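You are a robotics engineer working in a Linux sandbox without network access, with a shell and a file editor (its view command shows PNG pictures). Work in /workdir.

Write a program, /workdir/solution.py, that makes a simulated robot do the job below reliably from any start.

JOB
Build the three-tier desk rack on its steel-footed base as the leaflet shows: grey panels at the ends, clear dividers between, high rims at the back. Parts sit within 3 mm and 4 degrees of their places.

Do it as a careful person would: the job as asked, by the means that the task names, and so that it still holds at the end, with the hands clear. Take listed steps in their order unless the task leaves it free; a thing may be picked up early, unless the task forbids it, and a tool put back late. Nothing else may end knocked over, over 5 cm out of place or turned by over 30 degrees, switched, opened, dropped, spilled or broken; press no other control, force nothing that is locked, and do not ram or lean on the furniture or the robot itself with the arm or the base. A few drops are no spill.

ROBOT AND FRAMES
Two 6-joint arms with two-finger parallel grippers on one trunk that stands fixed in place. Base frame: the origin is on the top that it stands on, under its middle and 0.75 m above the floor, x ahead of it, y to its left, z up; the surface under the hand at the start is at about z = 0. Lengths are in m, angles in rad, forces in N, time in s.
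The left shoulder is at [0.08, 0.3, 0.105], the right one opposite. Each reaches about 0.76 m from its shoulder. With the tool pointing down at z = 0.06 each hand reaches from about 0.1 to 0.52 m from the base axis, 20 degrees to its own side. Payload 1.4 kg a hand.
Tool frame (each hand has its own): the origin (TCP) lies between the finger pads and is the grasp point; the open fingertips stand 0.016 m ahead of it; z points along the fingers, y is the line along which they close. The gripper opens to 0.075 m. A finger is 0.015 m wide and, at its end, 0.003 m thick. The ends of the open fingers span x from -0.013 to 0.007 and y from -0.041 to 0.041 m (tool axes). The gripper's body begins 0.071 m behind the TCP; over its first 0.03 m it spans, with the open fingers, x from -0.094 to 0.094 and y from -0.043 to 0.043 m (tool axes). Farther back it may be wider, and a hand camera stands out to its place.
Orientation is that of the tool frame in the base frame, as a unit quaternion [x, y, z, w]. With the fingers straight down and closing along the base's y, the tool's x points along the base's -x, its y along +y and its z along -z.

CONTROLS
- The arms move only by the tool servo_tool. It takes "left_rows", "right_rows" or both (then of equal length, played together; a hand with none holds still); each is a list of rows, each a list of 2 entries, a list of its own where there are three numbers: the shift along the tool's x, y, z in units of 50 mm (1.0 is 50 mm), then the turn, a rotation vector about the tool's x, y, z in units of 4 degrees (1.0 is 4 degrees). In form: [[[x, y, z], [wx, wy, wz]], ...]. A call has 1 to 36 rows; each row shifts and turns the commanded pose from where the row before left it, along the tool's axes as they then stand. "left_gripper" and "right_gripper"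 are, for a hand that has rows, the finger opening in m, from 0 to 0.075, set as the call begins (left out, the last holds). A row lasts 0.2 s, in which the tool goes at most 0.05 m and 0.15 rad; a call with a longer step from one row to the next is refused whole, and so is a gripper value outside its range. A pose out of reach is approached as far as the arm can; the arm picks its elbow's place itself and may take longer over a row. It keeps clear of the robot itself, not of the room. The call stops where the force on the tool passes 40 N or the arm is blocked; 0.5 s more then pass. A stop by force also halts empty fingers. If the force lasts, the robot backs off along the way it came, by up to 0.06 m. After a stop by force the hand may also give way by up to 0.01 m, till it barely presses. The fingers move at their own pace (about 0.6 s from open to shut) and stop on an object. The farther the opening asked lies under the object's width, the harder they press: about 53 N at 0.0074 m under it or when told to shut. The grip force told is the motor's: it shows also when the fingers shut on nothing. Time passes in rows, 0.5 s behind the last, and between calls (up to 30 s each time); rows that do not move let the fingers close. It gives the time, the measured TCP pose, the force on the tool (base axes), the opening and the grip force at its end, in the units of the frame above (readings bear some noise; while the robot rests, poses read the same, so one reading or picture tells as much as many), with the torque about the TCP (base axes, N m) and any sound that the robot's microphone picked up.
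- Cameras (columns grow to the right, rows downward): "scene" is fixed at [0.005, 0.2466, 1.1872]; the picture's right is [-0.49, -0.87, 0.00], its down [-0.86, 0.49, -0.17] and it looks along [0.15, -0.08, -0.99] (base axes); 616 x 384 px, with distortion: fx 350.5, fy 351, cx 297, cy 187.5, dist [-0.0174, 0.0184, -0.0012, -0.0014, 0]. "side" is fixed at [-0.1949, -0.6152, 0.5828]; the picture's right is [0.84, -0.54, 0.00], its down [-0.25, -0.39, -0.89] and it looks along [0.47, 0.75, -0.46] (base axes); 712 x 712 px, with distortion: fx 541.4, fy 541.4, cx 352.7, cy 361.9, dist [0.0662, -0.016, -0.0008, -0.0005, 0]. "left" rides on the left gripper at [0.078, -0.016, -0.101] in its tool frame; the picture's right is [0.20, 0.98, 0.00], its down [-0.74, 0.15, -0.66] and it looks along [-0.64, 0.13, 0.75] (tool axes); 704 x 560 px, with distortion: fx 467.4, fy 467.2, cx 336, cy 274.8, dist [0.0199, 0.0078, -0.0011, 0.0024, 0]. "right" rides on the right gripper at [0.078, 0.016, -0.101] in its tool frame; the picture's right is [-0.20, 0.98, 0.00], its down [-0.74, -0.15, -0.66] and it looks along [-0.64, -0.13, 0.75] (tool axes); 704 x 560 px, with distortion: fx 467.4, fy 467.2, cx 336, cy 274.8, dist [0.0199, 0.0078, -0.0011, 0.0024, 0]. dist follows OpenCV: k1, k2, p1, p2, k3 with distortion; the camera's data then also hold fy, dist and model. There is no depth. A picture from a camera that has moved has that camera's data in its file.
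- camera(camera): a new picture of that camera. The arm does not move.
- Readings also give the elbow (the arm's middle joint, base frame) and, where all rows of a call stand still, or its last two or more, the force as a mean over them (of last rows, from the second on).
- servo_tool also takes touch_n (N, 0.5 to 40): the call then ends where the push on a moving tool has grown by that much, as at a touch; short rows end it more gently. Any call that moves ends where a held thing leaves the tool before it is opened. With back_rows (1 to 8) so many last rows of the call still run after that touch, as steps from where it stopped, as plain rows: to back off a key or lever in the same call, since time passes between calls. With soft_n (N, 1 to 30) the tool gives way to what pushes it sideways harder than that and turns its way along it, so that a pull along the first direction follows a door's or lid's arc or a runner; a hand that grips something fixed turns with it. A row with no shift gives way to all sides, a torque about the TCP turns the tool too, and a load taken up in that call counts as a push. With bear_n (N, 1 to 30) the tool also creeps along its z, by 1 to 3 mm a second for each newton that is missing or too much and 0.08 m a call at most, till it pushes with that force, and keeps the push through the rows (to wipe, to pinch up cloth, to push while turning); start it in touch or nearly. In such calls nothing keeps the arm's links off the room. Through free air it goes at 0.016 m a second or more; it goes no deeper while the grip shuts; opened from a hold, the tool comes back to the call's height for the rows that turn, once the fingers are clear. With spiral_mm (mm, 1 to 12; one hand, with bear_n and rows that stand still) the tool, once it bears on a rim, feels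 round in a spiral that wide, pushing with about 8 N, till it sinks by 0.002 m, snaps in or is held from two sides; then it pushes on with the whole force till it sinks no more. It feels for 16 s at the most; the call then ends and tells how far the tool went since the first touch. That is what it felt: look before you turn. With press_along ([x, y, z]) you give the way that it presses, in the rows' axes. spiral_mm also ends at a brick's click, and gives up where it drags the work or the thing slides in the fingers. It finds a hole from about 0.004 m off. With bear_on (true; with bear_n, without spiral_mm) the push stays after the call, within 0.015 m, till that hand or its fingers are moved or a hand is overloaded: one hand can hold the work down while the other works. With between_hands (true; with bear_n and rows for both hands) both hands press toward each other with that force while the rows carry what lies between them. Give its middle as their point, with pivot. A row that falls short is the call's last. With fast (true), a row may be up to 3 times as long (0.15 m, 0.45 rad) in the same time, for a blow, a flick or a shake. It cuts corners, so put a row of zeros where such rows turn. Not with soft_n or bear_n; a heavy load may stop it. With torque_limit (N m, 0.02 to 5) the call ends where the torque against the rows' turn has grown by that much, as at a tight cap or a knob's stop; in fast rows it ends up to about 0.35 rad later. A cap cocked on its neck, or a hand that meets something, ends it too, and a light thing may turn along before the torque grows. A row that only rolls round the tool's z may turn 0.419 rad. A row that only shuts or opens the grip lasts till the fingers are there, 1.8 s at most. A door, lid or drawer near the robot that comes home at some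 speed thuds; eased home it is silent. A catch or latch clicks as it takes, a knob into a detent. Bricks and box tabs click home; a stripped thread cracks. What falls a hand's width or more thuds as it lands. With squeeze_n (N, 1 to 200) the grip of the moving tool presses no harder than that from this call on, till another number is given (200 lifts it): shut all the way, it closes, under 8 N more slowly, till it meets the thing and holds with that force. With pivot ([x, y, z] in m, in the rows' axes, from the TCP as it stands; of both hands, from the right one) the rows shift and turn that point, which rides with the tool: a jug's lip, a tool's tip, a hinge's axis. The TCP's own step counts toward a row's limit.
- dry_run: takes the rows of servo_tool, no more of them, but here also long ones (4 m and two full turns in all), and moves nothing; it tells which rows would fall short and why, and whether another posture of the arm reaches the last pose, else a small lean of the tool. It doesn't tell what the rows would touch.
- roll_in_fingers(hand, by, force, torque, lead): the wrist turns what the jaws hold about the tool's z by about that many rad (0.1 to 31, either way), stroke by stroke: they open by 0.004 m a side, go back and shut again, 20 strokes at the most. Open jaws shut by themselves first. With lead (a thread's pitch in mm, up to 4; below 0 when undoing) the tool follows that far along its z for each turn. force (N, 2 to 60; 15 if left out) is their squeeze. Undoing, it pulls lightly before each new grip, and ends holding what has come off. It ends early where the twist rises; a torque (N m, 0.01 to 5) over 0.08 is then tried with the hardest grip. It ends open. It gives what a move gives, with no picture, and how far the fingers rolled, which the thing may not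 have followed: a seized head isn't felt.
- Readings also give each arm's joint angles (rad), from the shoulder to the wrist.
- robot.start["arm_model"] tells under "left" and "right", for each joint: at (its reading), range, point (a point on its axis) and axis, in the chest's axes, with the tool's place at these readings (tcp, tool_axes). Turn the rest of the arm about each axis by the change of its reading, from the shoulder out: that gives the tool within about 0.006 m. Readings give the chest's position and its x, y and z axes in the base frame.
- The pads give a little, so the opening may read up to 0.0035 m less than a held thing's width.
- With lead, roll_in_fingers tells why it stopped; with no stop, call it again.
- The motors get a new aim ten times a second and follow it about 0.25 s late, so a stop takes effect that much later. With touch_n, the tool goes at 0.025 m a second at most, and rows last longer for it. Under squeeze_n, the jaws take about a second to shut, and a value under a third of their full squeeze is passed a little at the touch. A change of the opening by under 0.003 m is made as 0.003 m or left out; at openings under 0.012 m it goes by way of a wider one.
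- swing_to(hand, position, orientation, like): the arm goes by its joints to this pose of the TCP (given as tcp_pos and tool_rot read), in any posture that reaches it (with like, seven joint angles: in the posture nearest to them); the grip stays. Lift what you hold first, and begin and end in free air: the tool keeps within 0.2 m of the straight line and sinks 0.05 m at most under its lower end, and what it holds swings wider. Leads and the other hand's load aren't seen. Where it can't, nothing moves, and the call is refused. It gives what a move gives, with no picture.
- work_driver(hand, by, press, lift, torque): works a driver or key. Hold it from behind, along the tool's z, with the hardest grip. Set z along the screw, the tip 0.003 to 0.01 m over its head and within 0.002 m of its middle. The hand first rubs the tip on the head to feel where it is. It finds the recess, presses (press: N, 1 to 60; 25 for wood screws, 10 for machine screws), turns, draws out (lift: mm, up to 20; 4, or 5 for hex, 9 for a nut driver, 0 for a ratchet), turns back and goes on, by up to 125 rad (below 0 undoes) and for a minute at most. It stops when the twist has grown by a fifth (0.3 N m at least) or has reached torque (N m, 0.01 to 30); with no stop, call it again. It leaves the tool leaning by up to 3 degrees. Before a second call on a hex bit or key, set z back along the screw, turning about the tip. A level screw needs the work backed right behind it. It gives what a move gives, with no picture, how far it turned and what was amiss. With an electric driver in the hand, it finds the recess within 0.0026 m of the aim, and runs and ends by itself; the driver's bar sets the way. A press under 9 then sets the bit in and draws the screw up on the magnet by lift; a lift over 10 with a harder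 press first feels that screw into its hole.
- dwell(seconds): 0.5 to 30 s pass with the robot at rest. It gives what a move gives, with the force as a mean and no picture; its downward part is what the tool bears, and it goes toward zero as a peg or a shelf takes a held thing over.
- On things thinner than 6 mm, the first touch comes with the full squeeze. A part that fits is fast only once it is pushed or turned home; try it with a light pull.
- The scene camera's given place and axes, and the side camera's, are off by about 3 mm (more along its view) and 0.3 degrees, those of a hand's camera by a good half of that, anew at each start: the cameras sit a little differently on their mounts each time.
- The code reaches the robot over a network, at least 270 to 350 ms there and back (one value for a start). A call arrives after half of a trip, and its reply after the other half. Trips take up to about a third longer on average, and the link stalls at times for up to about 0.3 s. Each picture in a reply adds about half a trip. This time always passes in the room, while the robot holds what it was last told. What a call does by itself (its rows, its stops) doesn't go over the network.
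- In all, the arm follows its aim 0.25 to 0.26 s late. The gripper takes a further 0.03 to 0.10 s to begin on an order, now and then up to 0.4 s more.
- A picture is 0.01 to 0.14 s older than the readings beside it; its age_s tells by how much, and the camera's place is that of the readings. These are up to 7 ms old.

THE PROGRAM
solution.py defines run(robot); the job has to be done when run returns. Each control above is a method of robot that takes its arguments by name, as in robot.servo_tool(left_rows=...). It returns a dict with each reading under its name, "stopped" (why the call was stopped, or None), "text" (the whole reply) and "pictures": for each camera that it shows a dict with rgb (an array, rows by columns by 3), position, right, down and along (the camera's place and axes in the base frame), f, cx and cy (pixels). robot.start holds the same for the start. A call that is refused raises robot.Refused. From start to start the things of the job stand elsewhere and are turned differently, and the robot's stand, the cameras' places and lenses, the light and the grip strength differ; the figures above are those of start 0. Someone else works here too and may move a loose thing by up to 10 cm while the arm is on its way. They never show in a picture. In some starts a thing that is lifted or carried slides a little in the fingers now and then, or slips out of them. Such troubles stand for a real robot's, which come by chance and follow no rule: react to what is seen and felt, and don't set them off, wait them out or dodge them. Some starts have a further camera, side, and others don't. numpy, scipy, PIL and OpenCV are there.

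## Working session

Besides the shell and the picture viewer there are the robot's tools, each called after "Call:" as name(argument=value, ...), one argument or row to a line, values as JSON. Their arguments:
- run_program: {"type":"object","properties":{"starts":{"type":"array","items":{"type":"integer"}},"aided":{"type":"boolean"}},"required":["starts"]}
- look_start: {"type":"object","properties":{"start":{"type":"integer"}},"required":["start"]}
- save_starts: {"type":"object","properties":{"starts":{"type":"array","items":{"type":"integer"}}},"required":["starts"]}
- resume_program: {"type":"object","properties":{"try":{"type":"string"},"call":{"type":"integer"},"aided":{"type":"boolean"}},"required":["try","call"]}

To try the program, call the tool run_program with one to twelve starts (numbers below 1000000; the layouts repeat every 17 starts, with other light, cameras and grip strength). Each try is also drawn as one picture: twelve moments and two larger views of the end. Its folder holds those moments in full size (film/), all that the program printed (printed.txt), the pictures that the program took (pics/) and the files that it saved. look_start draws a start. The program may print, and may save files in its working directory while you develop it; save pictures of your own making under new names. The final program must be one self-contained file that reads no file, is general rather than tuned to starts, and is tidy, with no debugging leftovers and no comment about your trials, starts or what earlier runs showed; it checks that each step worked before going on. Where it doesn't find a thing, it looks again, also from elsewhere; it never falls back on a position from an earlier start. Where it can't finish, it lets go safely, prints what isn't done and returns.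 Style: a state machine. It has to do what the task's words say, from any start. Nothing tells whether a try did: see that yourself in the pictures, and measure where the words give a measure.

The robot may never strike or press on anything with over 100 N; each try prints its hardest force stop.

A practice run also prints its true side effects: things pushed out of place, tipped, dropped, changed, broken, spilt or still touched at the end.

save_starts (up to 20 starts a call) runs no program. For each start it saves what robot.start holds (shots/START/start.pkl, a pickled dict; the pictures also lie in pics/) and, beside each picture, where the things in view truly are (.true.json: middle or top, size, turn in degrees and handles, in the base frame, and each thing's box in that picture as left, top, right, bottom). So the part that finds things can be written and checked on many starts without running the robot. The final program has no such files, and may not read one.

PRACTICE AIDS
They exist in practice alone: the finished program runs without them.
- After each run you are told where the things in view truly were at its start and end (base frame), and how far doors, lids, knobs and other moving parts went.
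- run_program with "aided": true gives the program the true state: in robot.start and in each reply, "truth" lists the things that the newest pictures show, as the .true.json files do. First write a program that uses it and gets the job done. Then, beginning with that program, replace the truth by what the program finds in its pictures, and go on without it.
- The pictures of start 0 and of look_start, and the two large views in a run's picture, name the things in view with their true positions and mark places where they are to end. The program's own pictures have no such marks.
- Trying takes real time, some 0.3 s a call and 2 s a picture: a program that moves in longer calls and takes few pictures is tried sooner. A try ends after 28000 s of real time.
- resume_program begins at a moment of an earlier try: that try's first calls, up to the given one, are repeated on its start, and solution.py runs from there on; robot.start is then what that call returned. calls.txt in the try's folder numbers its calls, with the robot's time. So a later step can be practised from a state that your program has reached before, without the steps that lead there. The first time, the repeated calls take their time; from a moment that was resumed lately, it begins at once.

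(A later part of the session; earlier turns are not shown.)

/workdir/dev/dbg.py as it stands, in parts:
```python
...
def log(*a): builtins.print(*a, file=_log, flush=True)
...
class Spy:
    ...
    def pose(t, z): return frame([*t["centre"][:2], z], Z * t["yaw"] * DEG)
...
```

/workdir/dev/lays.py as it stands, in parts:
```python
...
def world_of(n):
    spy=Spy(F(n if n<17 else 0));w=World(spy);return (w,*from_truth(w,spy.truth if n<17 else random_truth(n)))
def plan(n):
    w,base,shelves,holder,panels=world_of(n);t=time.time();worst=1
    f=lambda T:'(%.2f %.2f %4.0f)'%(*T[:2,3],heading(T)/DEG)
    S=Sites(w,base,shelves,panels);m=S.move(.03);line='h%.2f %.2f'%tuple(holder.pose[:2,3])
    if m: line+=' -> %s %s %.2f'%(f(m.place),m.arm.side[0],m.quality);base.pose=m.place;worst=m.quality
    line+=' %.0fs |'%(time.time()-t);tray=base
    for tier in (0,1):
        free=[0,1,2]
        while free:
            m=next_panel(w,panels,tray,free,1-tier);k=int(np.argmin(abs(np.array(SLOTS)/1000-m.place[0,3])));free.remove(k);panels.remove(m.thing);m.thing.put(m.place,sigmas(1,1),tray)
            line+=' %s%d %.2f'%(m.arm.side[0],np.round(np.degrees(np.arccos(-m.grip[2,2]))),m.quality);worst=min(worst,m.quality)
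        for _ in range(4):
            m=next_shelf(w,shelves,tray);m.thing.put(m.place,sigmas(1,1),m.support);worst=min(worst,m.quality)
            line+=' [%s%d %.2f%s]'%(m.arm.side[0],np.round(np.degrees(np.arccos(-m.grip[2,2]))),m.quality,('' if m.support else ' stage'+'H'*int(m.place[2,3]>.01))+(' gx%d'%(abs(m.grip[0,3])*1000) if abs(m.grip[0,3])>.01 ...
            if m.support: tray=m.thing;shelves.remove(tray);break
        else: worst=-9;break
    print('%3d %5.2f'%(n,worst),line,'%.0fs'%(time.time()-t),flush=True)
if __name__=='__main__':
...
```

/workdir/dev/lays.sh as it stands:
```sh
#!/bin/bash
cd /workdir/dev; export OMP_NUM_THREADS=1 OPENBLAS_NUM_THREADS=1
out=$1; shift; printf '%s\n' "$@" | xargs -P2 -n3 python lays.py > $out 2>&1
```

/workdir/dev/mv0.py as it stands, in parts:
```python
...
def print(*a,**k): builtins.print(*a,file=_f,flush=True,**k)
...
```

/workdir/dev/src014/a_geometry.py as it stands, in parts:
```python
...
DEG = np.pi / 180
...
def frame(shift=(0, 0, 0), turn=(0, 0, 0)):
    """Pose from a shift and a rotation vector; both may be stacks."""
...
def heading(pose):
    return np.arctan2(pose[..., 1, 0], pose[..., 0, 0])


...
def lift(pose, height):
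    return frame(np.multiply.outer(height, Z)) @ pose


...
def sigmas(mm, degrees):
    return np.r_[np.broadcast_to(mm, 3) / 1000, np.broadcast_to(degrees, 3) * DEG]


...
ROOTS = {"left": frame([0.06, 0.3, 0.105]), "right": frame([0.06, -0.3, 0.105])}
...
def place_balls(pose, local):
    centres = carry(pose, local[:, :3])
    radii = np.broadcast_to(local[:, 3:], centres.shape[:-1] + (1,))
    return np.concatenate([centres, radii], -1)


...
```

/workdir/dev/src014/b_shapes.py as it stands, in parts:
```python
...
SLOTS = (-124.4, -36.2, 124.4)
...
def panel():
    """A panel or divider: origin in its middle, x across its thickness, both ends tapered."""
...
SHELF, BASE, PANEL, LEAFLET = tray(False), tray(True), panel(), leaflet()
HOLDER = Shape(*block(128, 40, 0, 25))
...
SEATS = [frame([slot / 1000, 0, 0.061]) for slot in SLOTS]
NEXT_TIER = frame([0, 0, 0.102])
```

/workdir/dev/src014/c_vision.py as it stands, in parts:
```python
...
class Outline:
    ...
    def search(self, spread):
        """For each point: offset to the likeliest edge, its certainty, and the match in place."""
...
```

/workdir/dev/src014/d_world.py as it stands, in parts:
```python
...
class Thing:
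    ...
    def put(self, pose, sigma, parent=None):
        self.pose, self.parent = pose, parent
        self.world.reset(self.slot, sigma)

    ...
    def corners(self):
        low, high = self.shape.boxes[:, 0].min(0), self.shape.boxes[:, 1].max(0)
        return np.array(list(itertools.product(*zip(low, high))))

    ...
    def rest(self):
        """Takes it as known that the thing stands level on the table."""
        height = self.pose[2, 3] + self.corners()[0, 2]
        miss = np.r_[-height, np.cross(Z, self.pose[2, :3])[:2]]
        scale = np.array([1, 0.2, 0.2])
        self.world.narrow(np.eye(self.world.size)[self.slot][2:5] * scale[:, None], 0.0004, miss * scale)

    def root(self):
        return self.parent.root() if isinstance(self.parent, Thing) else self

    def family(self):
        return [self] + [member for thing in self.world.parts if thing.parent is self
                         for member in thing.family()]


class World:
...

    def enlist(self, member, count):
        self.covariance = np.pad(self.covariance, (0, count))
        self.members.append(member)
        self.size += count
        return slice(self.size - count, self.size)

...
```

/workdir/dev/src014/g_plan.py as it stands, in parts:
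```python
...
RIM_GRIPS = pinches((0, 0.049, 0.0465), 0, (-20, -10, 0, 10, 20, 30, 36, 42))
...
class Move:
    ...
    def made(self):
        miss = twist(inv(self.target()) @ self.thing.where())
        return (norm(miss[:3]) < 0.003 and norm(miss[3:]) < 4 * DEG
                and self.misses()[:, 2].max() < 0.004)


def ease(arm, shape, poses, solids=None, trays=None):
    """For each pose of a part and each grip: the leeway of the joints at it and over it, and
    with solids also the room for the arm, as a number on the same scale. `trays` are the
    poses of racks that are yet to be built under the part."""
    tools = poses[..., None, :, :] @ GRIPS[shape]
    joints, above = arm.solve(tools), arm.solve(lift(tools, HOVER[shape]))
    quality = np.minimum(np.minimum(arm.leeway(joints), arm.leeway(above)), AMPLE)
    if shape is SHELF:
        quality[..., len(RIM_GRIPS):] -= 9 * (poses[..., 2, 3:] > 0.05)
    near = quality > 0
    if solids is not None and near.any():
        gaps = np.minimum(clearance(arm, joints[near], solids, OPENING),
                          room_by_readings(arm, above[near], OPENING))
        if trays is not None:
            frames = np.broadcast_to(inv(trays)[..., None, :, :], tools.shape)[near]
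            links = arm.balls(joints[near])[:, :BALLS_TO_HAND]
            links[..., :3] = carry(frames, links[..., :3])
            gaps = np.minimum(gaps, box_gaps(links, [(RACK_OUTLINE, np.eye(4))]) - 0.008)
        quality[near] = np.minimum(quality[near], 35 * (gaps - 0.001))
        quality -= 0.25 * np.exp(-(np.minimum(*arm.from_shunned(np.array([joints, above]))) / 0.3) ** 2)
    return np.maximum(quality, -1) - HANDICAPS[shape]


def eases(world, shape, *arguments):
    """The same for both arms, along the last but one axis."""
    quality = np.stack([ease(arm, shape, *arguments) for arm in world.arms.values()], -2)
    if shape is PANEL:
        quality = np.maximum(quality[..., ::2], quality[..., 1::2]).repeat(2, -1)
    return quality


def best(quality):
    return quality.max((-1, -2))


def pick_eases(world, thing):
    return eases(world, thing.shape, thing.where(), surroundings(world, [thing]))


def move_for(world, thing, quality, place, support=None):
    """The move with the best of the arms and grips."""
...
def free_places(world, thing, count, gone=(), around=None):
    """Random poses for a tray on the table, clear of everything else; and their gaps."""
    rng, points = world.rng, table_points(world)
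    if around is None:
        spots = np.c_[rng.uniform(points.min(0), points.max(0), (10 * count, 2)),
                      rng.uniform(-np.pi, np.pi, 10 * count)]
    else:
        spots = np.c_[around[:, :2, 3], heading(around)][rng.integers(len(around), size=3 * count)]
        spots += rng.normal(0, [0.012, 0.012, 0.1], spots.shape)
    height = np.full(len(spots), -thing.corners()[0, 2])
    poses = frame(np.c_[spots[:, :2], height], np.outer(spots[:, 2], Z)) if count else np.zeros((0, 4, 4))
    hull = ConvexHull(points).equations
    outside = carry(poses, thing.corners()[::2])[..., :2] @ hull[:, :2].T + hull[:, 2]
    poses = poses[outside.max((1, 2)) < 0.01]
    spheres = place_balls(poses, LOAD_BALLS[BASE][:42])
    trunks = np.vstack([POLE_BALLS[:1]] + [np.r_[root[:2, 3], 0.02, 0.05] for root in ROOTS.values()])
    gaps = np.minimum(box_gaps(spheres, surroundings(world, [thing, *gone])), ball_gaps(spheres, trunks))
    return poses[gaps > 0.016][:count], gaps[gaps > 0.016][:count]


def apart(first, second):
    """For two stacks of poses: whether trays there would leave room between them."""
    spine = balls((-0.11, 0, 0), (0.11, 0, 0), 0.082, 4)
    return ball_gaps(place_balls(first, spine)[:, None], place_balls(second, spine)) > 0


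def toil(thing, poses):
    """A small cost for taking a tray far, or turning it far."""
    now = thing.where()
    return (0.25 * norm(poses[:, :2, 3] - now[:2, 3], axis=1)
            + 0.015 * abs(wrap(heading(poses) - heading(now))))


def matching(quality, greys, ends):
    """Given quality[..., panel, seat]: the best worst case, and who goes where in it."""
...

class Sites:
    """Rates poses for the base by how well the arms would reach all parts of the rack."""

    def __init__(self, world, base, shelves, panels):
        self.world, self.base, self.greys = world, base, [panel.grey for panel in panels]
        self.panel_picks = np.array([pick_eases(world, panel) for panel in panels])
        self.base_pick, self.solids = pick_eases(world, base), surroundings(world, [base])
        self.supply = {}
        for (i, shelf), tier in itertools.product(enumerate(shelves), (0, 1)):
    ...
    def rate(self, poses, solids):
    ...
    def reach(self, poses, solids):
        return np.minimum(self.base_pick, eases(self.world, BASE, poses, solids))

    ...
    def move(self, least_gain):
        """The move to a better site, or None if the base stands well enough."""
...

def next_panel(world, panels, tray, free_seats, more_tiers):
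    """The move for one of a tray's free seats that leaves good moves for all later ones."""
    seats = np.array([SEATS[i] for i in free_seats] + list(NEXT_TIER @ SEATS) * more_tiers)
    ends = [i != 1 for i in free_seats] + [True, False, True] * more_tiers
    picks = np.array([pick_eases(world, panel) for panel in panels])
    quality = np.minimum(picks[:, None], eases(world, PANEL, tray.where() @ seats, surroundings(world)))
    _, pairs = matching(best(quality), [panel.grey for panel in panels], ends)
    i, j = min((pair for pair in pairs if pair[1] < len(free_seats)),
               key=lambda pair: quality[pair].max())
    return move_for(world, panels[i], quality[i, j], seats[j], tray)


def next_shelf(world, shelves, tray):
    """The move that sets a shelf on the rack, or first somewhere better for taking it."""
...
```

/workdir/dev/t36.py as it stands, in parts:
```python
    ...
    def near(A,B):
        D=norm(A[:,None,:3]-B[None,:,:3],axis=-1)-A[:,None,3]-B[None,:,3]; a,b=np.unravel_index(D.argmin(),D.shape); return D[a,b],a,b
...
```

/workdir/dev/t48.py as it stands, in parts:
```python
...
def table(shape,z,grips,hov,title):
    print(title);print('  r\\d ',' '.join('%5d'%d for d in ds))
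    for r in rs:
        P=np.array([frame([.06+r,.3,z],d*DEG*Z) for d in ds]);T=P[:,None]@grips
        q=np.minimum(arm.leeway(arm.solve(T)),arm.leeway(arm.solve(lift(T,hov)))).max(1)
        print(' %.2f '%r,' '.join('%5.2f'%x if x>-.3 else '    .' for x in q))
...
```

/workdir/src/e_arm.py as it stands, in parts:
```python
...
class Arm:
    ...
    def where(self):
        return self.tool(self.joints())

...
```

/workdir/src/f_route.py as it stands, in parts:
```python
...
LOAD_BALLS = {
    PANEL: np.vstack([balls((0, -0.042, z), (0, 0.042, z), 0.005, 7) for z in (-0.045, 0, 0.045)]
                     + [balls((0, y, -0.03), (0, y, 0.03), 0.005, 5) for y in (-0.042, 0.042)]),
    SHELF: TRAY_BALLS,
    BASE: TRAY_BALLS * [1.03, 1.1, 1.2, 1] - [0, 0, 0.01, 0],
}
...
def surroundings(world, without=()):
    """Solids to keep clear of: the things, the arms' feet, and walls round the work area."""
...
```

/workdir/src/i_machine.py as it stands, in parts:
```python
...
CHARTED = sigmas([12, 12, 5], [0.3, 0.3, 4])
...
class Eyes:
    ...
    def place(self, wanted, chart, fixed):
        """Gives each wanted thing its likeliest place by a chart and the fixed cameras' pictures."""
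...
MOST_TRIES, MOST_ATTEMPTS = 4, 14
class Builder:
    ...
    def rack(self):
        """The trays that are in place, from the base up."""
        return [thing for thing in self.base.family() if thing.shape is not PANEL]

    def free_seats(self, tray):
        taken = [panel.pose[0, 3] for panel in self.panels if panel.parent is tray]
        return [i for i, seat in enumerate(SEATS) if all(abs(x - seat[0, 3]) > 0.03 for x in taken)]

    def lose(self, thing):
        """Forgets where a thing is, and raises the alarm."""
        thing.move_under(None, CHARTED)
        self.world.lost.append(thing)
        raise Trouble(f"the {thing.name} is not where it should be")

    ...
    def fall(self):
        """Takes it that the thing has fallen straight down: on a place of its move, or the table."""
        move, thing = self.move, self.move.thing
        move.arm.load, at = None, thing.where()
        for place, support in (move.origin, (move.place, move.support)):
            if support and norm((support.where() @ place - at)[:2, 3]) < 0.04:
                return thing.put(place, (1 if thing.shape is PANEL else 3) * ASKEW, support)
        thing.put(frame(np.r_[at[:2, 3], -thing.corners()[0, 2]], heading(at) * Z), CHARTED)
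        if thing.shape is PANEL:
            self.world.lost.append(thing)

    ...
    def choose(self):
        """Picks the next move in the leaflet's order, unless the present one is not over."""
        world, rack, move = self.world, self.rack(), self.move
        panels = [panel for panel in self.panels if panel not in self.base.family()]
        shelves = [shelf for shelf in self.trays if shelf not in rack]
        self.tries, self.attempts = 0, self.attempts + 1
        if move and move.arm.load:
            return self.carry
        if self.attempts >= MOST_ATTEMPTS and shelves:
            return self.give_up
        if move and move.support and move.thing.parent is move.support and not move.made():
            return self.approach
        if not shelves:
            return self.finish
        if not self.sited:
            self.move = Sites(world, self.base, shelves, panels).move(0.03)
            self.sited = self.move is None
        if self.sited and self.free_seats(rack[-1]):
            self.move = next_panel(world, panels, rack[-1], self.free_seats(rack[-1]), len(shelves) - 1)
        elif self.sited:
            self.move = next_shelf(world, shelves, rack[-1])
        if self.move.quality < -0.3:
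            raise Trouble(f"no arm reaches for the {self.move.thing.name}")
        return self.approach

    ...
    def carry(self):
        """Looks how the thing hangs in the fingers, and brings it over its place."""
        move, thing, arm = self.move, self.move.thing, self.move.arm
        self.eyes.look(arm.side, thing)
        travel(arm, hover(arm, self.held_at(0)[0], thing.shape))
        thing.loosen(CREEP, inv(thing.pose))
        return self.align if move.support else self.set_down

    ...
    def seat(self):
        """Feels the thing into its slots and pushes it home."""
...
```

```bash
cat /tmp/bash_jobs.1000/e8bec75cc86e/stdout
```

```text
113 -0.17 h0.24 0.03 -> (0.34 0.32   47) l 0.30 13s | l30 0.27 l20 0.28 l20 0.29 [l10 0.29 stage] [l30 0.28] l60 0.07 l40 0.18 l60 0.19 [l40 -0.17 stage gx147] [l42 0.11] 16s
114  0.05 h0.24 -0.28 -> (0.21 0.04  -49) l 0.29 21s | r10 0.18 r20 0.26 r10 0.28 [l20 0.29] r20 0.05 r30 0.17 r40 0.24 [l0 0.30 stage] [l42 0.28] 23s
144  0.05 h0.24 -0.28 -> (0.21 0.04  131) l 0.30 22s | r10 0.25 r20 0.25 r10 0.28 [l30 0.28] r20 0.05 r50 0.24 r30 0.24 [l0 0.18 stage gx147] [l42 0.21] 23s
112  0.06 h0.24 -0.03 -> (0.26 0.49   88) l 0.30 12s | l30 0.27 l20 0.28 l20 0.29 [l30 0.28] l60 0.12 l40 0.19 l60 0.24 [l0 0.27 stage] [l42 0.06] 13s
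141  0.07 h0.24 -0.28 -> (0.27 -0.04  -17) l 0.29 27s | r20 0.28 r10 0.29 r10 0.29 [l0 0.30 stage] [l30 0.28] r20 0.07 r50 0.24 r30 0.26 [l20 0.17 stage gx147] [l42 0.17] 31s
108  0.09 h0.24 -0.38 20s | r20 0.12 r10 0.23 r10 0.27 [l10 0.29 stage] [l30 0.28] r30 0.09 r40 0.10 r60 0.14 [l0 0.17 stage gx147] [l42 0.22] 23s
117  0.09 h0.24 -0.38 -> (0.25 -0.04  -75) r 0.29 26s | r20 0.12 r10 0.22 r10 0.29 [l30 0.28] r30 0.09 r40 0.21 r60 0.27 [l0 0.30 stage] [l42 0.28] 28s
120  0.09 h0.24 -0.38 -> (0.22 -0.04  100) r 0.30 21s | r20 0.12 r10 0.26 r10 0.28 [l20 0.16] r30 0.09 r60 0.12 r40 0.16 [l0 0.18 stage gx147] [l42 0.23] 23s
125  0.09 h0.24 -0.38 -> (0.24 -0.07  -47) r 0.29 20s | r10 0.26 r10 0.29 r10 0.29 [l30 0.28] r30 0.09 r30 0.24 r40 0.28 [l42 0.28] 20s
137  0.09 h0.24 -0.38 -> (0.22 -0.00  -55) l 0.29 28s | r20 0.12 r10 0.23 r10 0.29 [l20 0.29] r30 0.09 r40 0.22 r50 0.27 [l42 0.28] 29s
142  0.11 h0.24 0.03 -> (0.33 0.43   69) l 0.30 16s | l30 0.27 l20 0.28 l20 0.27 [l30 0.28] l60 0.12 l40 0.21 l60 0.27 [l42 0.11] 16s
116  0.13 h0.24 -0.03 -> (0.37 0.36  147) l 0.30 17s | l20 0.17 l20 0.28 l20 0.29 [l30 0.27] l60 0.15 l40 0.24 l60 0.27 [l20 0.13 stage] [l42 0.14] 19s
126  0.13 h0.24 0.03 -> (0.38 -0.02   97) l 0.19 11s | r20 0.28 r20 0.28 l20 0.28 [l30 0.28] r60 0.26 l40 0.28 r40 0.28 [l40 0.16 stage gx147] [l42 0.13] 13s
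102  0.14 h0.24 -0.03 -> (0.39 0.28   39) l 0.24 15s | l30 0.27 l20 0.28 l20 0.29 [l30 0.28] l60 0.14 l50 0.24 l50 0.27 [l40 0.16 stage gx147] [l42 0.16] 17s
132  0.14 h0.29 -0.03 -> (0.38 0.38   57) l 0.30 16s | l30 0.26 l20 0.28 l30 0.27 [l30 0.28] l60 0.14 l50 0.27 l50 0.27 [l20 0.17 stage gx147] [l42 0.16] 18s
140  0.14 h0.29 -0.23 -> (0.26 0.10  -58) l 0.29 22s | r40 0.22 r30 0.27 r20 0.29 [l30 0.28] r30 0.23 r50 0.24 r60 0.27 [l36 0.14] 22s
118  0.15 h0.24 -0.47 -> (0.32 -0.09   80) r 0.30 19s | r60 0.26 r20 0.28 r10 0.29 [l10 0.29 stage] [r30 0.28] r60 0.15 r50 0.26 r50 0.27 [l0 0.18 stage gx147] [r42 0.17] 22s
127  0.15 h0.29 0.03 -> (0.30 0.27  -25) l 0.30 13s | l20 0.15 r50 0.24 r50 0.27 [l30 0.28] r60 0.17 r60 0.26 r60 0.27 [l20 0.22 stage] [l42 0.18] 15s
136  0.15 h0.29 -0.03 -> (0.39 0.28   40) l 0.30 19s | l30 0.27 l20 0.28 l30 0.27 [l30 0.28] l60 0.18 l50 0.27 l50 0.27 [l10 0.29 stage] [l42 0.15] 21s
103  0.16 h0.29 -0.12 -> (0.29 0.19  -12) l 0.30 22s | r30 0.25 r60 0.26 r30 0.28 [l30 0.28] r60 0.26 r60 0.27 r50 0.27 [l36 0.16] 23s
-0.17 0.05 0.05 0.06 0.07 0.09 0.09 0.09 0.09 0.09 0.11 0.13 0.13 0.14 0.14 0.14 0.15 0.15 0.15 0.16 0.16 0.17 0.17 0.17 0.17 0.17 0.17 0.17 0.17 0.18 0.18 0.18 0.19 0.20 0.20 0.21 0.22 0.22 0.22 0.23 0.24 0.24 0.25 0.25 0.26 0.26 0.26 0.26 
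```

```bash
cd /workdir/dev; cat > t46.py <<'EOF'
from lays import *
if os.environ.get('PRE'): exec(open(os.environ['PRE']).read())
w,base,shelves,holder,panels=world_of(int(sys.argv[1]))
f=lambda T:'(%.3f %.3f %4.0f)'%(*T[:2,3],heading(T)/DEG)
S=Sites(w,base,shelves,panels)
poses,gaps=free_places(w,base,20000);print(len(poses))
tiers = np.array([np.eye(4), NEXT_TIER, NEXT_TIER @ NEXT_TIER]);seats = (tiers[:2, None] @ SEATS).reshape(6, 4, 4)
for solids in (None,S.solids):
    trays = poses[:, None] @ tiers[:2]
    out=[]
    for i in range(0,len(poses),50):
        p=poses[i:i+50];t=trays[i:i+50]
        at=eases(w,PANEL,p[:,None]@seats,solids,t.repeat(3,1));q=best(np.minimum(S.panel_picks[:,None],at[:,None]))
        pm,_=matching(q,S.greys,[True,False,True]*2);att=eases(w,SHELF,t@NEXT_TIER,solids,t)
        mer=[]
        for (k, tier), (pick, places, there) in S.supply.items():
            staged = np.where(apart(p, places)[..., None, None], there, -9).max(1)
            mer.append(np.maximum(best(np.minimum(pick, att[:, tier])),best(np.minimum(staged, att[:, tier])) - 0.04))
        out.append(np.c_[pm,best(att),best(S.reach(p,solids)),att[:,1].max(-1).argmax(-1),np.array(mer).T,gaps[i:i+50]*10])
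    out=np.vstack(out);o=np.argsort(-out[:,:4].min(1))
    if solids is not None:
      print('panels shelf1 shelf2 base arm | s0t0 s0t1 s1t0 s1t1 | gap/10cm')
      cells=np.c_[poses[o,:2,3]/.04,heading(poses[o])/.3].round()
      for i in o[np.sort(np.unique(cells,axis=0,return_index=True)[1])[:22]]: print(f(poses[i]),out[i].round(2))
    poses=poses[o[:400]];gaps=gaps[o[:400]]
EOF
OMP_NUM_THREADS=1 python t46.py 15
```

```text
3613
panels shelf1 shelf2 base arm | s0t0 s0t1 s1t0 s1t1 | gap/10cm
(0.197 0.113 -141) [ 0.22  0.28  0.23  0.3   1.   -0.04 -0.54 -0.04 -0.54  0.18]
(0.220 0.102 -146) [ 0.2   0.28  0.21  0.3   1.   -0.04 -0.56 -0.04 -0.56  0.33]
(0.236 0.125 -140) [ 0.2   0.28  0.21  0.3   1.   -0.04 -0.54 -0.04 -0.54  0.27]
(0.214 0.079   50) [ 0.19  0.28  0.23  0.3   1.   -0.01 -0.42  0.01 -0.42  0.2 ]
(0.209 0.100 -137) [ 0.19  0.28  0.28  0.3   1.   -0.04 -0.54 -0.03 -0.54  0.18]
(0.222 0.106 -148) [ 0.22  0.28  0.19  0.3   1.   -0.03 -0.53 -0.03 -0.53  0.35]
(0.179 0.133 -140) [ 0.18  0.28  0.17  0.3   1.   -0.03 -0.5  -0.03 -0.5   0.17]
(0.212 0.088 -151) [ 0.26  0.28  0.17  0.3   1.   -0.04 -0.56 -0.04 -0.56  0.24]
(0.226 0.083   50) [ 0.17  0.28  0.22  0.3   1.   -0.02 -0.44 -0.01 -0.44  0.16]
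(0.204 0.143 -139) [ 0.18  0.28  0.16  0.3   1.   -0.03 -0.52 -0.03 -0.52  0.43]
(0.229 0.099 -144) [ 0.16  0.28  0.24  0.3   1.   -0.05 -0.59 -0.05 -0.59  0.31]
(0.205 0.102   51) [ 0.22  0.28  0.15  0.3   1.   -0.05 -0.45 -0.02 -0.44  0.18]
(0.224 0.070 -158) [ 0.26  0.28  0.14  0.17  1.   -0.01 -0.55 -0.01 -0.55  0.16]
(0.200 0.126   66) [ 0.12  0.28  0.18  0.3   1.    0.02 -0.37  0.06 -0.33  0.38]
(0.203 0.087   61) [ 0.12  0.28  0.28  0.3   1.    0.09 -0.31  0.09 -0.27  0.27]
(0.223 0.109   61) [ 0.12  0.28  0.24  0.3   1.   -0.01 -0.41  0.03 -0.38  0.2 ]
(0.155 -0.008 -117) [ 0.12  0.29  0.28  0.29  1.    0.28 -0.03  0.12 -0.07  0.25]
(0.164 0.006   65) [0.12 0.28 0.28 0.3  1.   0.24 0.08 0.12 0.08 0.24]
(0.171 0.146 -136) [ 0.11  0.28  0.18  0.3   1.   -0.04 -0.48 -0.04 -0.48  0.19]
(0.183 0.032   72) [0.11 0.28 0.28 0.3  1.   0.24 0.08 0.12 0.08 0.18]
(0.227 0.142 -136) [ 0.11  0.28  0.13  0.3   1.   -0.04 -0.54 -0.04 -0.54  0.41]
(0.204 0.094 -109) [ 0.09  0.28  0.28  0.3   1.    0.23 -0.21  0.12 -0.25  0.19]
```

```bash
cd /workdir/dev; cat > t49.py <<'EOF'
from lays import *
w,base,shelves,holder,panels=world_of(15)
S=Sites(w,base,shelves,panels);base.pose=frame([.164,.006,.008],65*DEG*Z)
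seats=NEXT_TIER@np.array(SEATS);tr=base.pose@NEXT_TIER
print(eases(w,PANEL,base.pose@seats,S.solids,np.array([tr]*3))[...,::2].round(2))
shelves[0].put(NEXT_TIER,sigmas(1,1),base)
print(eases(w,PANEL,base.pose@seats,surroundings(w))[...,::2].round(2))
EOF
OMP_NUM_THREADS=1 python t49.py
```

```text
[[[-0.16 -0.35 -1.   -1.01 -1.01 -0.24 -0.06  0.07  0.1 ]
  [-0.3  -0.28 -0.27 -0.27 -0.3  -0.37 -0.48 -0.61 -0.75]]

 [[-0.02 -0.15 -0.31 -0.28 -0.12  0.01  0.13 -0.03 -0.23]
  [-0.28 -0.27 -0.28 -0.28 -0.3  -0.35 -0.43 -0.55 -0.69]]

 [[-0.39 -0.44 -0.28 -0.13  0.01  0.14  0.26  0.18  0.06]
  [-1.01 -1.01 -1.   -1.01 -1.01 -1.02 -1.02 -1.03 -1.03]]]
[[[-0.16 -0.35 -1.   -1.01 -1.01 -0.24 -0.06  0.07  0.1 ]
  [-0.3  -0.28 -0.27 -0.27 -0.3  -0.37 -0.48 -0.61 -0.75]]

 [[-0.02 -0.15 -0.31 -0.28 -0.12  0.01  0.13 -0.03 -0.23]
  [-0.28 -0.27 -0.28 -0.28 -0.3  -0.35 -0.43 -0.55 -0.69]]

 [[-0.39 -0.44 -0.28 -0.13  0.01  0.14  0.26  0.18  0.06]
  [-1.01 -1.01 -1.   -1.01 -1.01 -1.02 -1.02 -1.03 -1.03]]]
```

```bash
cd /workdir/dev; cat > t49.py <<'EOF'
from lays import *
w,base,shelves,holder,panels=world_of(15)
S=Sites(w,base,shelves,panels);m=S.move(.03);print(m.place[:3,3],heading(m.place)/DEG,S.rate(m.place[None],S.solids));base.pose=m.place
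seats=NEXT_TIER@np.array(SEATS);tr=base.pose@NEXT_TIER
print(eases(w,PANEL,base.pose@seats,S.solids,np.array([tr]*3))[:,0,::2].round(2))
free=[0,1,2]
while free:
    m=next_panel(w,panels,base,free,1);k=int(np.argmin(abs(np.array(SLOTS)/1000-m.place[0,3])));free.remove(k);panels.remove(m.thing);m.thing.put(m.place,sigmas(1,1),base);print(m.thing.name,k,m.quality)
print(np.array([pick_eases(w,p) for p in panels])[:,0,::2].round(2))
shelves[0].put(NEXT_TIER,sigmas(1,1),base)
print(eases(w,PANEL,base.pose@seats,surroundings(w))[:,0,::2].round(2))
EOF
OMP_NUM_THREADS=1 python t49.py
```

```text
[ 0.1612 -0.0021  0.008 ] 65.69689471276182 [0.2219]
[[-0.2  -0.44 -1.   -1.01 -1.01 -1.02 -0.1   0.04  0.16]
 [-0.04 -0.16 -0.32 -0.31 -0.14 -0.01  0.11 -0.28 -0.48]
 [-0.33 -0.43 -0.28 -0.13  0.01  0.13  0.25  0.22  0.11]]
panel5 0 0.12087103244957031
panel2 2 0.06918161377341603
panel4 1 0.15649629252020025
[[-0.27  0.02  0.02  0.18  0.28 -0.13 -0.65 -0.65 -0.62]
 [-0.01  0.07  0.    0.07  0.23  0.27  0.22  0.24  0.02]
 [ 0.08 -0.17 -1.   -1.01 -1.01 -0.11  0.18  0.27 -0.11]]
[[-0.2  -0.44 -1.   -1.01 -1.01 -1.02 -0.1   0.04  0.16]
 [-0.04 -0.16 -0.32 -0.31 -0.14 -0.01  0.11 -0.28 -0.48]
 [-0.33 -0.43 -0.28 -0.13  0.01  0.13  0.25  0.22  0.11]]
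```

```bash
cd /workdir; cp -r src dev/src015; python - <<'EOF'
import re
p='src/g_plan.py';s=open(p).read()
s=s.replace("""        quality[..., len(RIM_GRIPS):] -= 9 * (poses[..., 2, 3:] > 0.05)
""","""        quality[..., len(RIM_GRIPS):] -= 9 * (poses[..., 2, 3:] > 0.015)
""")
s=s.replace('''    """Random poses for a tray on the table, clear of everything else; and their gaps."""''','''    """Random poses for a tray on the table or the emptied holder, clear of everything else;
    and their gaps."""''')
s=s.replace("""    height = np.full(len(spots), -thing.corners()[0, 2])
    poses = frame(np.c_[spots[:, :2], height], np.outer(spots[:, 2], Z)) if count else np.zeros((0, 4, 4))
    hull = ConvexHull(points).equations
    outside = carry(poses, thing.corners()[::2])[..., :2] @ hull[:, :2].T + hull[:, 2]
    poses = poses[outside.max((1, 2)) < 0.01]
    spheres = place_balls(poses, LOAD_BALLS[BASE][:42])
""","""    levels = world.level(spots * [1, 1, 0], 0.022, gone)
    poses = frame(np.c_[spots[:, :2], levels - thing.corners()[0, 2]], np.outer(spots[:, 2], Z))
    hull = ConvexHull(points).equations
    outside = carry(poses, thing.corners()[::2])[..., :2] @ hull[:, :2].T + hull[:, 2]
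    inside = outside.max((1, 2)) < 0.01
    poses = poses[inside]
    spheres = place_balls(lift(poses, 1.1 * levels[inside]), LOAD_BALLS[BASE][:42])
""")
a=s.index("class Sites:");b=s.index("def next_panel(")
sites=s[a:b];s=s[:a]+s[b:]
s+='''

def next_move(world, base):
    """The next move in the leaflet's order, or None once the rack is built."""
    built = base.family()
    panels, shelves = ([part for part in world.parts if part.shape is shape and part not in built]
                       for shape in (PANEL, SHELF))
    tray = [part for part in built if part.shape is not PANEL][-1]
    taken = np.array([part.pose[0, 3] for part in built if part.parent is tray])
    free_seats = [i for i, seat in enumerate(SEATS) if (abs(taken - seat[0, 3]) > 0.03).all()]
    if shelves and free_seats:
        return next_panel(world, panels, tray, free_seats, len(shelves) - 1)
    return next_shelf(world, shelves, tray) if shelves else None


class Sites:
    """Rates poses for the base by how well the arms would reach all parts of the rack."""

    def __init__(self, world, base):
        panels, shelves = ([part for part in world.parts if part.shape is shape]
                           for shape in (PANEL, SHELF))
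        self.world, self.base, self.greys = world, base, [panel.grey for panel in panels]
        self.panel_picks = np.array([pick_eases(world, panel) for panel in panels])
        self.base_pick, self.solids = pick_eases(world, base), surroundings(world, [base])
        self.supply = {}
        for (i, shelf), tier in itertools.product(enumerate(shelves), (0, 1)):
            gone = [base] + (shelves + panels) * tier
            poses, _ = free_places(world, shelf, 900, gone)
            pick = pick_eases(world, shelf)
            there = eases(world, SHELF, poses, surroundings(world, gone + [shelf]))
            there = np.minimum(best(np.minimum(pick, there))[:, None, None], there)
            useful = np.unique(np.argsort(-there, 0)[:6])
            self.supply[i, tier] = pick, poses[useful], np.float32(there[useful])

    def estimate(self, poses, solids):
        """A quick rating of many sites."""
        tiers = np.array([np.eye(4), NEXT_TIER])
        seats = (tiers[:, None] @ SEATS).reshape(6, 4, 4)
        trays = poses[:, None] @ tiers
        at_seats = eases(self.world, PANEL, poses[:, None] @ seats, solids, trays.repeat(3, 1))
        at_tiers = eases(self.world, SHELF, trays @ NEXT_TIER, solids, trays)
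        panels, _ = matching(best(np.minimum(self.panel_picks[:, None], at_seats[:, None])),
                             self.greys, [True, False, True] * 2)
        merit = {}
        for (i, tier), (pick, places, there) in self.supply.items():
            staged = np.where(apart(poses, places)[..., None, None], there, -9).max(1)
            merit[i, tier] = np.maximum(best(np.minimum(pick, at_tiers[:, tier])),
                                        best(np.minimum(staged, at_tiers[:, tier])) - 0.04)
        shelves = np.array([[merit[0, 0], merit[1, 1]], [merit[1, 0], merit[0, 1]]])
        steps = np.concatenate([shelves, np.array([[panels]] * 2)], 1)
        return (steps.min(1) + 0.8 * steps.mean(1)).max(0) - self.remoteness(poses)

    def rehearse(self, pose):
        """A thorough rating of one site: plans all moves through."""
        world, qualities = self.world, []
        present = [(part, part.pose, part.parent) for part in world.parts]
        self.base.pose = pose
        while len(qualities) < 12 and (move := next_move(world, self.base)):
            move.thing.pose, move.thing.parent = move.place, move.support
            qualities.append(move.quality)
        for part, place, parent in present:
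            part.pose, part.parent = place, parent
        return (min(qualities) + 0.8 * np.mean(sorted(qualities)[:4]) - 0.02 * len(qualities)
                - (len(qualities) == 12) - self.remoteness(pose))

    @staticmethod
    def remoteness(poses):
        """A cost for a site that one of the hands' cameras cannot get near."""
        far = np.max([norm(poses[..., :2, 3] - root[:2, 3], axis=-1) for root in ROOTS.values()], 0)
        return 0.4 * np.maximum(far - 0.55, 0)

    def reach(self, poses, solids):
        return np.minimum(self.base_pick, eases(self.world, BASE, poses, solids))

    def burden(self, poses, gaps, solids):
        """The cost of taking the base to some sites."""
        return (toil(self.base, poses) + 2 * np.maximum(0.035 - gaps, 0)
                + 2 * np.maximum(0.15 - best(self.reach(poses, solids)), 0))

    def move(self):
        """The move to a better site, or None if the base stands well enough."""
        poses, gaps = free_places(self.world, self.base, 5000)
        for solids, cell, keep, count in ((None, 1, 200, 0), (self.solids, 1, 20, 300),
                                          (self.solids, 1.5, 8, 200), (self.solids, 1.5, 8, 0)):
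            merits = np.concatenate([
                self.estimate(poses[i:i + 50], solids) - self.burden(poses[i:i + 50], gaps[i:i + 50], solids)
                for i in range(0, len(poses), 50)])
            order = np.argsort(-merits)
            cells = (np.c_[poses[order, :2, 3] / 0.03, heading(poses[order]) / 0.25] / cell).round()
            leaders = order[np.sort(np.unique(cells, axis=0, return_index=True)[1])[:keep]]
            poses, gaps = poses[leaders], gaps[leaders]
            if count:
                more, more_gaps = free_places(self.world, self.base, count, around=poses)
                poses, gaps = np.r_[poses, more], np.r_[gaps, more_gaps]
        merits = [self.rehearse(pose) for pose in poses] - self.burden(poses, gaps, self.solids)
        if merits.max() < self.rehearse(self.base.where()) + 0.03:
            return None
        site = poses[merits.argmax()]
        return move_for(self.world, self.base, self.reach(site, self.solids), site)
'''
open(p,'w').write(s)

p='src/d_world.py';s=open(p).read()
s=s.replace('''        """Takes it as known that the thing stands level on the table."""
        height = self.pose[2, 3] + self.corners()[0, 2]
''','''        """Takes it as known that the thing stands level on what is under it."""
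        level = self.world.level(self.pose[None, :3, 3])[0] if self.shape is SHELF else 0
        height = self.pose[2, 3] + self.corners()[0, 2] - level
''')
s=s.replace('''    def enlist(self''','''    def level(self, points, inset=0.0, gone=()):
        """Height of the table under some points or, over the holder once it is empty, of that."""
        heights = np.zeros(len(points))
        for holder in self.things:
            if holder.shape is HOLDER and set(holder.family()[1:]) <= set(gone):
                local, top = carry(inv(holder.where()), points), holder.corners()[-1]
                heights[(abs(local) < top - inset)[:, :2].all(1)] = top[2]
        return heights

    def enlist(self''')
open(p,'w').write(s)

p='src/i_machine.py';s=open(p).read()
a=s.index("    def free_seats(self");b=s.index("    def lose(self")
s=s[:a]+s[b:]
a=s.index("        world, rack, move = self.world, self.rack(), self.move\n");b=s.index("        if self.move.quality < -0.3:")
s=s[:a]+'''        move, complete = self.move, len(self.rack()) == len(self.trays)
        self.tries, self.attempts = 0, self.attempts + 1
        if move and move.arm.load:
            return self.carry
        if move and move.support and move.thing.parent is move.support and not move.made():
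            return self.approach if self.attempts < MOST_ATTEMPTS else self.give_up
        if complete:
            return self.finish
        if self.attempts >= MOST_ATTEMPTS:
            return self.give_up
        if not self.sited:
            self.move = Sites(self.world, self.base).move()
            self.sited = self.move is None
        if self.sited:
            self.move = next_move(self.world, self.base)
'''+s[b:]
s=s.replace('''        thing.put(frame(np.r_[at[:2, 3], -thing.corners()[0, 2]], heading(at) * Z), CHARTED)
''','''        height = self.world.level(at[None, :3, 3])[0] - thing.corners()[0, 2]
        thing.put(frame(np.r_[at[:2, 3], height], heading(at) * Z), CHARTED)
''')
open(p,'w').write(s)

p='dev/lays.py';s=open(p).read()
a=s.index("    S=Sites(");b=s.index("    print('%3d %5.2f'")
s=s[:a]+'''    S=Sites(w,base);m=S.move();line='h%.2f %.2f'%tuple(holder.pose[:2,3])
    if m: line+=' -> %s %s %.2f'%(f(m.place),m.arm.side[0],m.quality);base.pose=m.place;worst=m.quality
    line+=' %.0fs |'%(time.time()-t)
    for _ in range(14):
        m=next_move(w,base)
        if not m: break
        m.thing.put(m.place,sigmas(1,1),m.support);worst=min(worst,m.quality);x='%s%d %.2f'%(m.arm.side[0],np.round(np.degrees(np.arccos(-m.grip[2,2]))),m.quality)
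        line+=' '+x if m.thing.shape is PANEL else ' [%s%s]'%(x,('' if m.support else ' stage'+'H'*int(m.place[2,3]>.01))+(' END' if abs(m.grip[0,3])>.01 else ''))
    else: worst=-9
'''+s[b:]
open(p,'w').write(s)
EOF
dev/build.sh dev/dbg.py dev/dbg2.py; cd dev; time ./lays.sh /tmp/L1 15 6 16 8 14 113 114 144 112 141 108 117; sort -n /tmp/L1 | cut -c1-220
```

```text
  6  0.02 h0.24 -0.12 -> (0.22 0.09   -7) l 0.30 49s | l20 0.27 r20 0.28 r20 0.28 [l0 0.30 stage] [l30 0.28] r60 0.26 r40 0.28 r40 0.28 [l40 0.16 stage END] [l42 0.02] 53s
  8  0.11 h0.24 -0.17 -> (0.29 0.11    3) l 0.22 48s | r10 0.11 l30 0.27 r20 0.28 [l30 0.28] r30 0.20 r60 0.26 r40 0.28 [l10 0.29 stage] [l42 0.12] 50s
 14  0.16 h0.29 -0.47 -> (0.41 -0.14  162) r 0.29 58s | r40 0.22 r30 0.27 r20 0.29 [r30 0.28] r60 0.18 r60 0.26 r40 0.28 [l0 0.29 stage] [r42 0.16] 60s
 15  0.12 h0.29 -0.12 -> (0.24 0.10   -9) l 0.30 64s | r30 0.27 r20 0.28 l20 0.28 [l30 0.28] r60 0.26 r40 0.28 r40 0.28 [l40 0.16 stage END] [l42 0.12] 66s
 16  0.10 h0.29 0.02 -> (0.35 0.35   53) l 0.30 45s | l30 0.27 l20 0.28 l20 0.29 [l0 0.30 stage] [l30 0.28] l60 0.10 l40 0.20 l60 0.25 [l40 0.16 stage END] [l42 0.12] 49s
108  0.09 h0.24 -0.38 -> (0.24 -0.07  -45) r 0.30 69s | r10 0.27 r10 0.29 r10 0.29 [l10 0.29 stage] [l30 0.28] r30 0.09 r30 0.25 r40 0.28 [l0 0.18 stage END] [l42 0.28] 72s
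112  0.07 h0.24 -0.03 -> (0.26 0.49   88) l 0.30 36s | l30 0.27 l20 0.28 l20 0.29 [l30 0.28] l60 0.11 l40 0.19 l60 0.22 [l0 0.27 stage] [l42 0.07] 38s
113  0.01 h0.24 0.03 -> (0.32 0.38  154) l 0.30 36s | l30 0.27 l20 0.28 l20 0.29 [l30 0.28] l60 0.08 l60 0.16 l40 0.18 [l40 0.01 stage END] [l20 0.15 stageH] [l42 0.09] 39s
114  0.05 h0.24 -0.28 -> (0.26 -0.02  -24) l 0.29 54s | r20 0.28 r10 0.28 r10 0.28 [l30 0.28] r20 0.05 r50 0.24 r30 0.26 [l0 0.30 stage] [l42 0.25] 56s
117  0.09 h0.24 -0.38 -> (0.25 -0.04  -73) r 0.29 42s | r20 0.12 r10 0.23 r10 0.29 [l30 0.28] r30 0.09 r40 0.22 r60 0.27 [l0 0.30 stage] [l42 0.28] 45s
141  0.07 h0.24 -0.28 -> (0.29 -0.05  -19) l 0.29 61s | r10 0.28 r10 0.29 r20 0.29 [l0 0.30 stage] [l30 0.28] r20 0.07 r50 0.24 r30 0.25 [l20 0.17 stage END] [l42 0.21] 64s
144  0.06 h0.24 -0.28 -> (0.20 0.04  130) l 0.30 56s | r20 0.25 r10 0.25 r10 0.29 [l30 0.28] r20 0.06 r40 0.21 r30 0.23 [l0 0.18 stage END] [l42 0.27] 57s
real	5m49.697s
user	10m31.941s
sys	0m10.609s
```

```bash
cd /workdir/dev; sed -i 's/S=Sites(w,base,shelves,panels)/S=Sites(w,base)/' t46.py; cat >> t46.py <<'EOF'
EOF
python - <<'EOF'
s=open('/workdir/dev/t46.py').read()
s=s.replace("print(f(poses[i]),out[i].round(2))","print(f(poses[i]),out[i].round(2),'%.2f'%S.rehearse(poses[i]))").replace("[:22]","[:14]")
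open('/workdir/dev/t46.py','w').write(s)
EOF
OMP_NUM_THREADS=1 python t46.py 6 > o0.txt & OMP_NUM_THREADS=1 python t46.py 8 > o1.txt; wait; cat o0.txt o1.txt
```

```text
5292
panels shelf1 shelf2 base arm | s0t0 s0t1 s1t0 s1t1 | gap/10cm
(0.198 0.110 -142) [ 0.2   0.28  0.22  0.3   1.   -0.04 -0.55 -0.08 -0.59  0.18] -0.83
(0.220 0.105 -148) [ 0.22  0.28  0.19  0.3   1.   -0.04 -0.58 -0.07 -0.58  0.19] -0.80
(0.200 0.143 -139) [ 0.17  0.28  0.16  0.3   1.   -0.03 -0.52 -0.07 -0.56  0.4 ] -0.83
(0.211 0.109 -149) [ 0.26  0.28  0.15  0.3   1.   -0.04 -0.56 -0.07 -0.56  0.27] -0.75
(0.227 0.135 -143) [ 0.2   0.28  0.15  0.3   1.   -0.03 -0.54 -0.06 -0.54  0.21] -0.83
(0.176 0.145 -141) [ 0.2   0.28  0.13  0.3   1.   -0.04 -0.48 -0.08 -0.54  0.22] -0.83
(0.223 0.141 -144) [ 0.2   0.28  0.1   0.3   1.   -0.03 -0.52 -0.06 -0.52  0.24] -0.83
(0.208 0.084 -160) [ 0.26  0.28  0.05  0.3   1.   -0.02 -0.53 -0.03 -0.53  0.17] -1.23
(0.247 0.190  108) [-0.01  0.28 -0.01  0.3   0.    0.24 -0.01  0.13 -0.05  0.23] -0.12
(0.211 0.102   -6) [ 0.26  0.28 -0.01  0.3   0.    0.24 -0.05  0.13 -0.05  0.21] -0.07
(0.317 0.254   37) [-0.03  0.28  0.    0.3   0.    0.16 -0.04  0.13 -0.04  0.23] -0.24
(0.264 0.190  106) [ 0.05  0.28 -0.04  0.3   0.    0.28 -0.04  0.13 -0.08  0.23] -0.14
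(0.173 0.138 -113) [-0.04  0.28  0.28  0.3   1.    0.05 -0.37  0.05 -0.37  0.16] -0.91
(0.277 0.252   33) [-0.04  0.27 -0.04  0.3   0.    0.16 -0.08  0.13 -0.08  0.18] -0.27
8696
panels shelf1 shelf2 base arm | s0t0 s0t1 s1t0 s1t1 | gap/10cm
(0.236 0.049 -156) [ 0.17  0.28  0.2   0.3   1.   -0.04 -0.38 -0.08 -1.    0.18] -0.19
(0.222 0.072 -155) [ 0.17  0.28  0.17  0.3   1.   -0.03  0.13 -0.06  0.13  0.26] 0.08
(0.217 0.063 -156) [ 0.17  0.28  0.16  0.3   1.   -0.04  0.12 -0.07 -0.62  0.18] 0.09
(0.295 0.103    2) [0.13 0.28 0.14 0.21 0.   0.28 0.14 0.24 0.1  0.18] 0.10
(0.261 0.069 -157) [ 0.13  0.28  0.19  0.3   1.    0.01 -0.42 -0.   -0.59  0.26] 0.05
(0.184 0.127 -145) [ 0.13  0.28  0.14  0.3   1.   -0.03  0.1  -0.03  0.1   0.17] -0.95
(0.267 0.101 -155) [0.13 0.28 0.14 0.3  1.   0.01 0.1  0.05 0.1  0.49] -0.93
(0.201 0.111 -150) [ 0.13  0.28  0.14  0.3   1.   -0.03  0.1  -0.04  0.1   0.23] -0.95
(0.234 0.115 -151) [ 0.13  0.28  0.13  0.3   1.    0.01  0.09 -0.01  0.09  0.54] -0.98
(0.245 0.087 -146) [ 0.13  0.28  0.26  0.3   1.   -0.05  0.22 -0.07 -0.66  0.3 ] 0.01
(0.224 0.113 -145) [ 0.13  0.28  0.2   0.3   1.   -0.03  0.16 -0.04  0.16  0.42] -0.93
(0.341 0.106   11) [0.11 0.28 0.12 0.21 0.   0.28 0.12 0.24 0.08 0.34] 0.02
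(0.332 0.110   11) [0.11 0.28 0.1  0.21 0.   0.28 0.1  0.17 0.06 0.39] 0.02
(0.304 0.082 -163) [0.13 0.28 0.1  0.29 1.   0.17 0.06 0.21 0.06 0.23] 0.02
```

```bash
cd /workdir/runs; python - <<'EOF'
import glob,re
rows=[]
for f in sorted(glob.glob('01[45]*/log.txt')):
    st=None;mv=None
    for l in open(f):
        if l.startswith('=='): st=l.split()[1]
        elif l.startswith('####'): mv=l.split();name=l[10:l.index(' by ')];lean=int(mv[mv.index('lean')+1]);got=[]
        elif st=='carry' and ' fit ' in l and name[:5] in ('shelf','base') and re.search(r'fit \w+ +%s +x1'%name,l): got.append(l)
        elif st=='carry' and '-> off' in l and name[:5] in ('shelf','base') and got:
            m=re.search(r'score ([\d.]+) sup +(\d+)/ *(\d+).*need (\d+)',got[-1]);rows.append((float(m[1]),int(m[2]),int(m[3]),int(m[4]),name,lean,f[:12]));got=[]
rows.sort()
print(len(rows));[print(r) for r in rows[:10]]
EOF
```

```text
74
(0.67, 281, 400, 47, 'shelf', 40, '014_start84/')
(0.67, 525, 755, 75, 'base', 10, '015_start65/')
(0.68, 432, 629, 69, 'base', 0, '015_start96/')
(0.68, 511, 740, 53, 'base', 0, '014_start61/')
(0.68, 520, 754, 74, 'base', 0, '015_start61/')
(0.68, 522, 749, 54, 'base', 10, '014_start65/')
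(0.69, 421, 605, 48, 'base', 0, '014_start54/')
(0.7, 429, 606, 69, 'base', 0, '015_start54/')
(0.7, 443, 628, 69, 'shelf', 20, '015_start61/')
(0.71, 425, 591, 49, 'shelf', 20, '014_start2/l')
```

```bash
cd /workdir/runs; grep -H -B4 'left the fingers' 0{09,12,14,15}*/log.txt | grep -v ' fit ' | cut -c1-230 | head -70
```

```text
014_start56/log.txt-   -> rel [ -9.6   0.1 -24.5 |  0.09 -0.20  0.00] doubt [0.9 0.8 1.2] true ([0.482, 0.365, 0.025], 87.0, 0, 'est', [0.482, 0.366, 0.025])
014_start56/log.txt-   #141 t474 l n4 at [0.4341 0.3691 0.0465] miss [  0.5   0.5  -0.1 |  0.09  0.09 -0.11] dq [ 0  4 -6  4  2 -2] F [0.5, -0.6, 1.5] w 0.0279
014_start56/log.txt-== grasp  #141 t474 real 1141
014_start56/log.txt-   #143 servo_tool | stopped in row 6 (left hand): the held thing left the tool; the commanded pose is now the measured one
014_start56/log.txt:!! TROUBLE the shelf has left the fingers
--
014_start65/log.txt-   -> rel [-17.1  -0.1 -24.0 |  0.21 -0.10 -0.11] doubt [0.7 0.6 0.9] true ([0.188, 0.098, 0.025], -88.0, 0, 'est', [0.19, 0.098, 0.025])
014_start65/log.txt-   #126 t446 r n4 at [0.2386 0.1001 0.048 ] miss [ -0.2   0.3   1.2 |  0.11 -0.02  0.04] dq [ 1 -2 -2  2  0  0] F [1.2, 0.1, 1.5] w 0.0281
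014_start65/log.txt-== grasp  #126 t446 real 1058
014_start65/log.txt-   #128 servo_tool | stopped in row 9 (right hand): the held thing left the tool; the commanded pose is now the measured one
014_start65/log.txt:!! TROUBLE the shelf has left the fingers
--
015_start98/log.txt-   -> off [-82.7 102.9  66.3 | -0.14  1.36 108.74] doubt  in hand [  1.2  -0.1   0.2 | -0.22  0.29  0.14] true ([0.2, 0.159, 0.095], 84.0, 1, 'est', [0.202, 0.16, 0.095])
015_start98/log.txt-   #72 servo_tool | stopped in row 5 (right hand): the held thing left the tool; the commanded pose is now the measured one
015_start98/log.txt:!! TROUBLE the base has left the fingers
--
015_start98/log.txt-   -> off [-66.8 -50.1  49.7 | -0.70  0.09 161.53] doubt  in hand [  0.2   0.1   0.3 | -0.23 -0.54 -0.08] true ([0.451, 0.197, 0.075], -84.0, 0, 'est', [0.454, 0.202, 0.074])
015_start98/log.txt-   route left corners 3 gaps [18. 51.] goal [-0.44  0.33  1.6   1.37  0.11 -0.69] 1.2s
015_start98/log.txt-   #192 servo_tool | stopped in row 10 (left hand): the held thing left the tool; the commanded pose is now the measured one
015_start98/log.txt:!! TROUBLE the shelf has left the fingers
```

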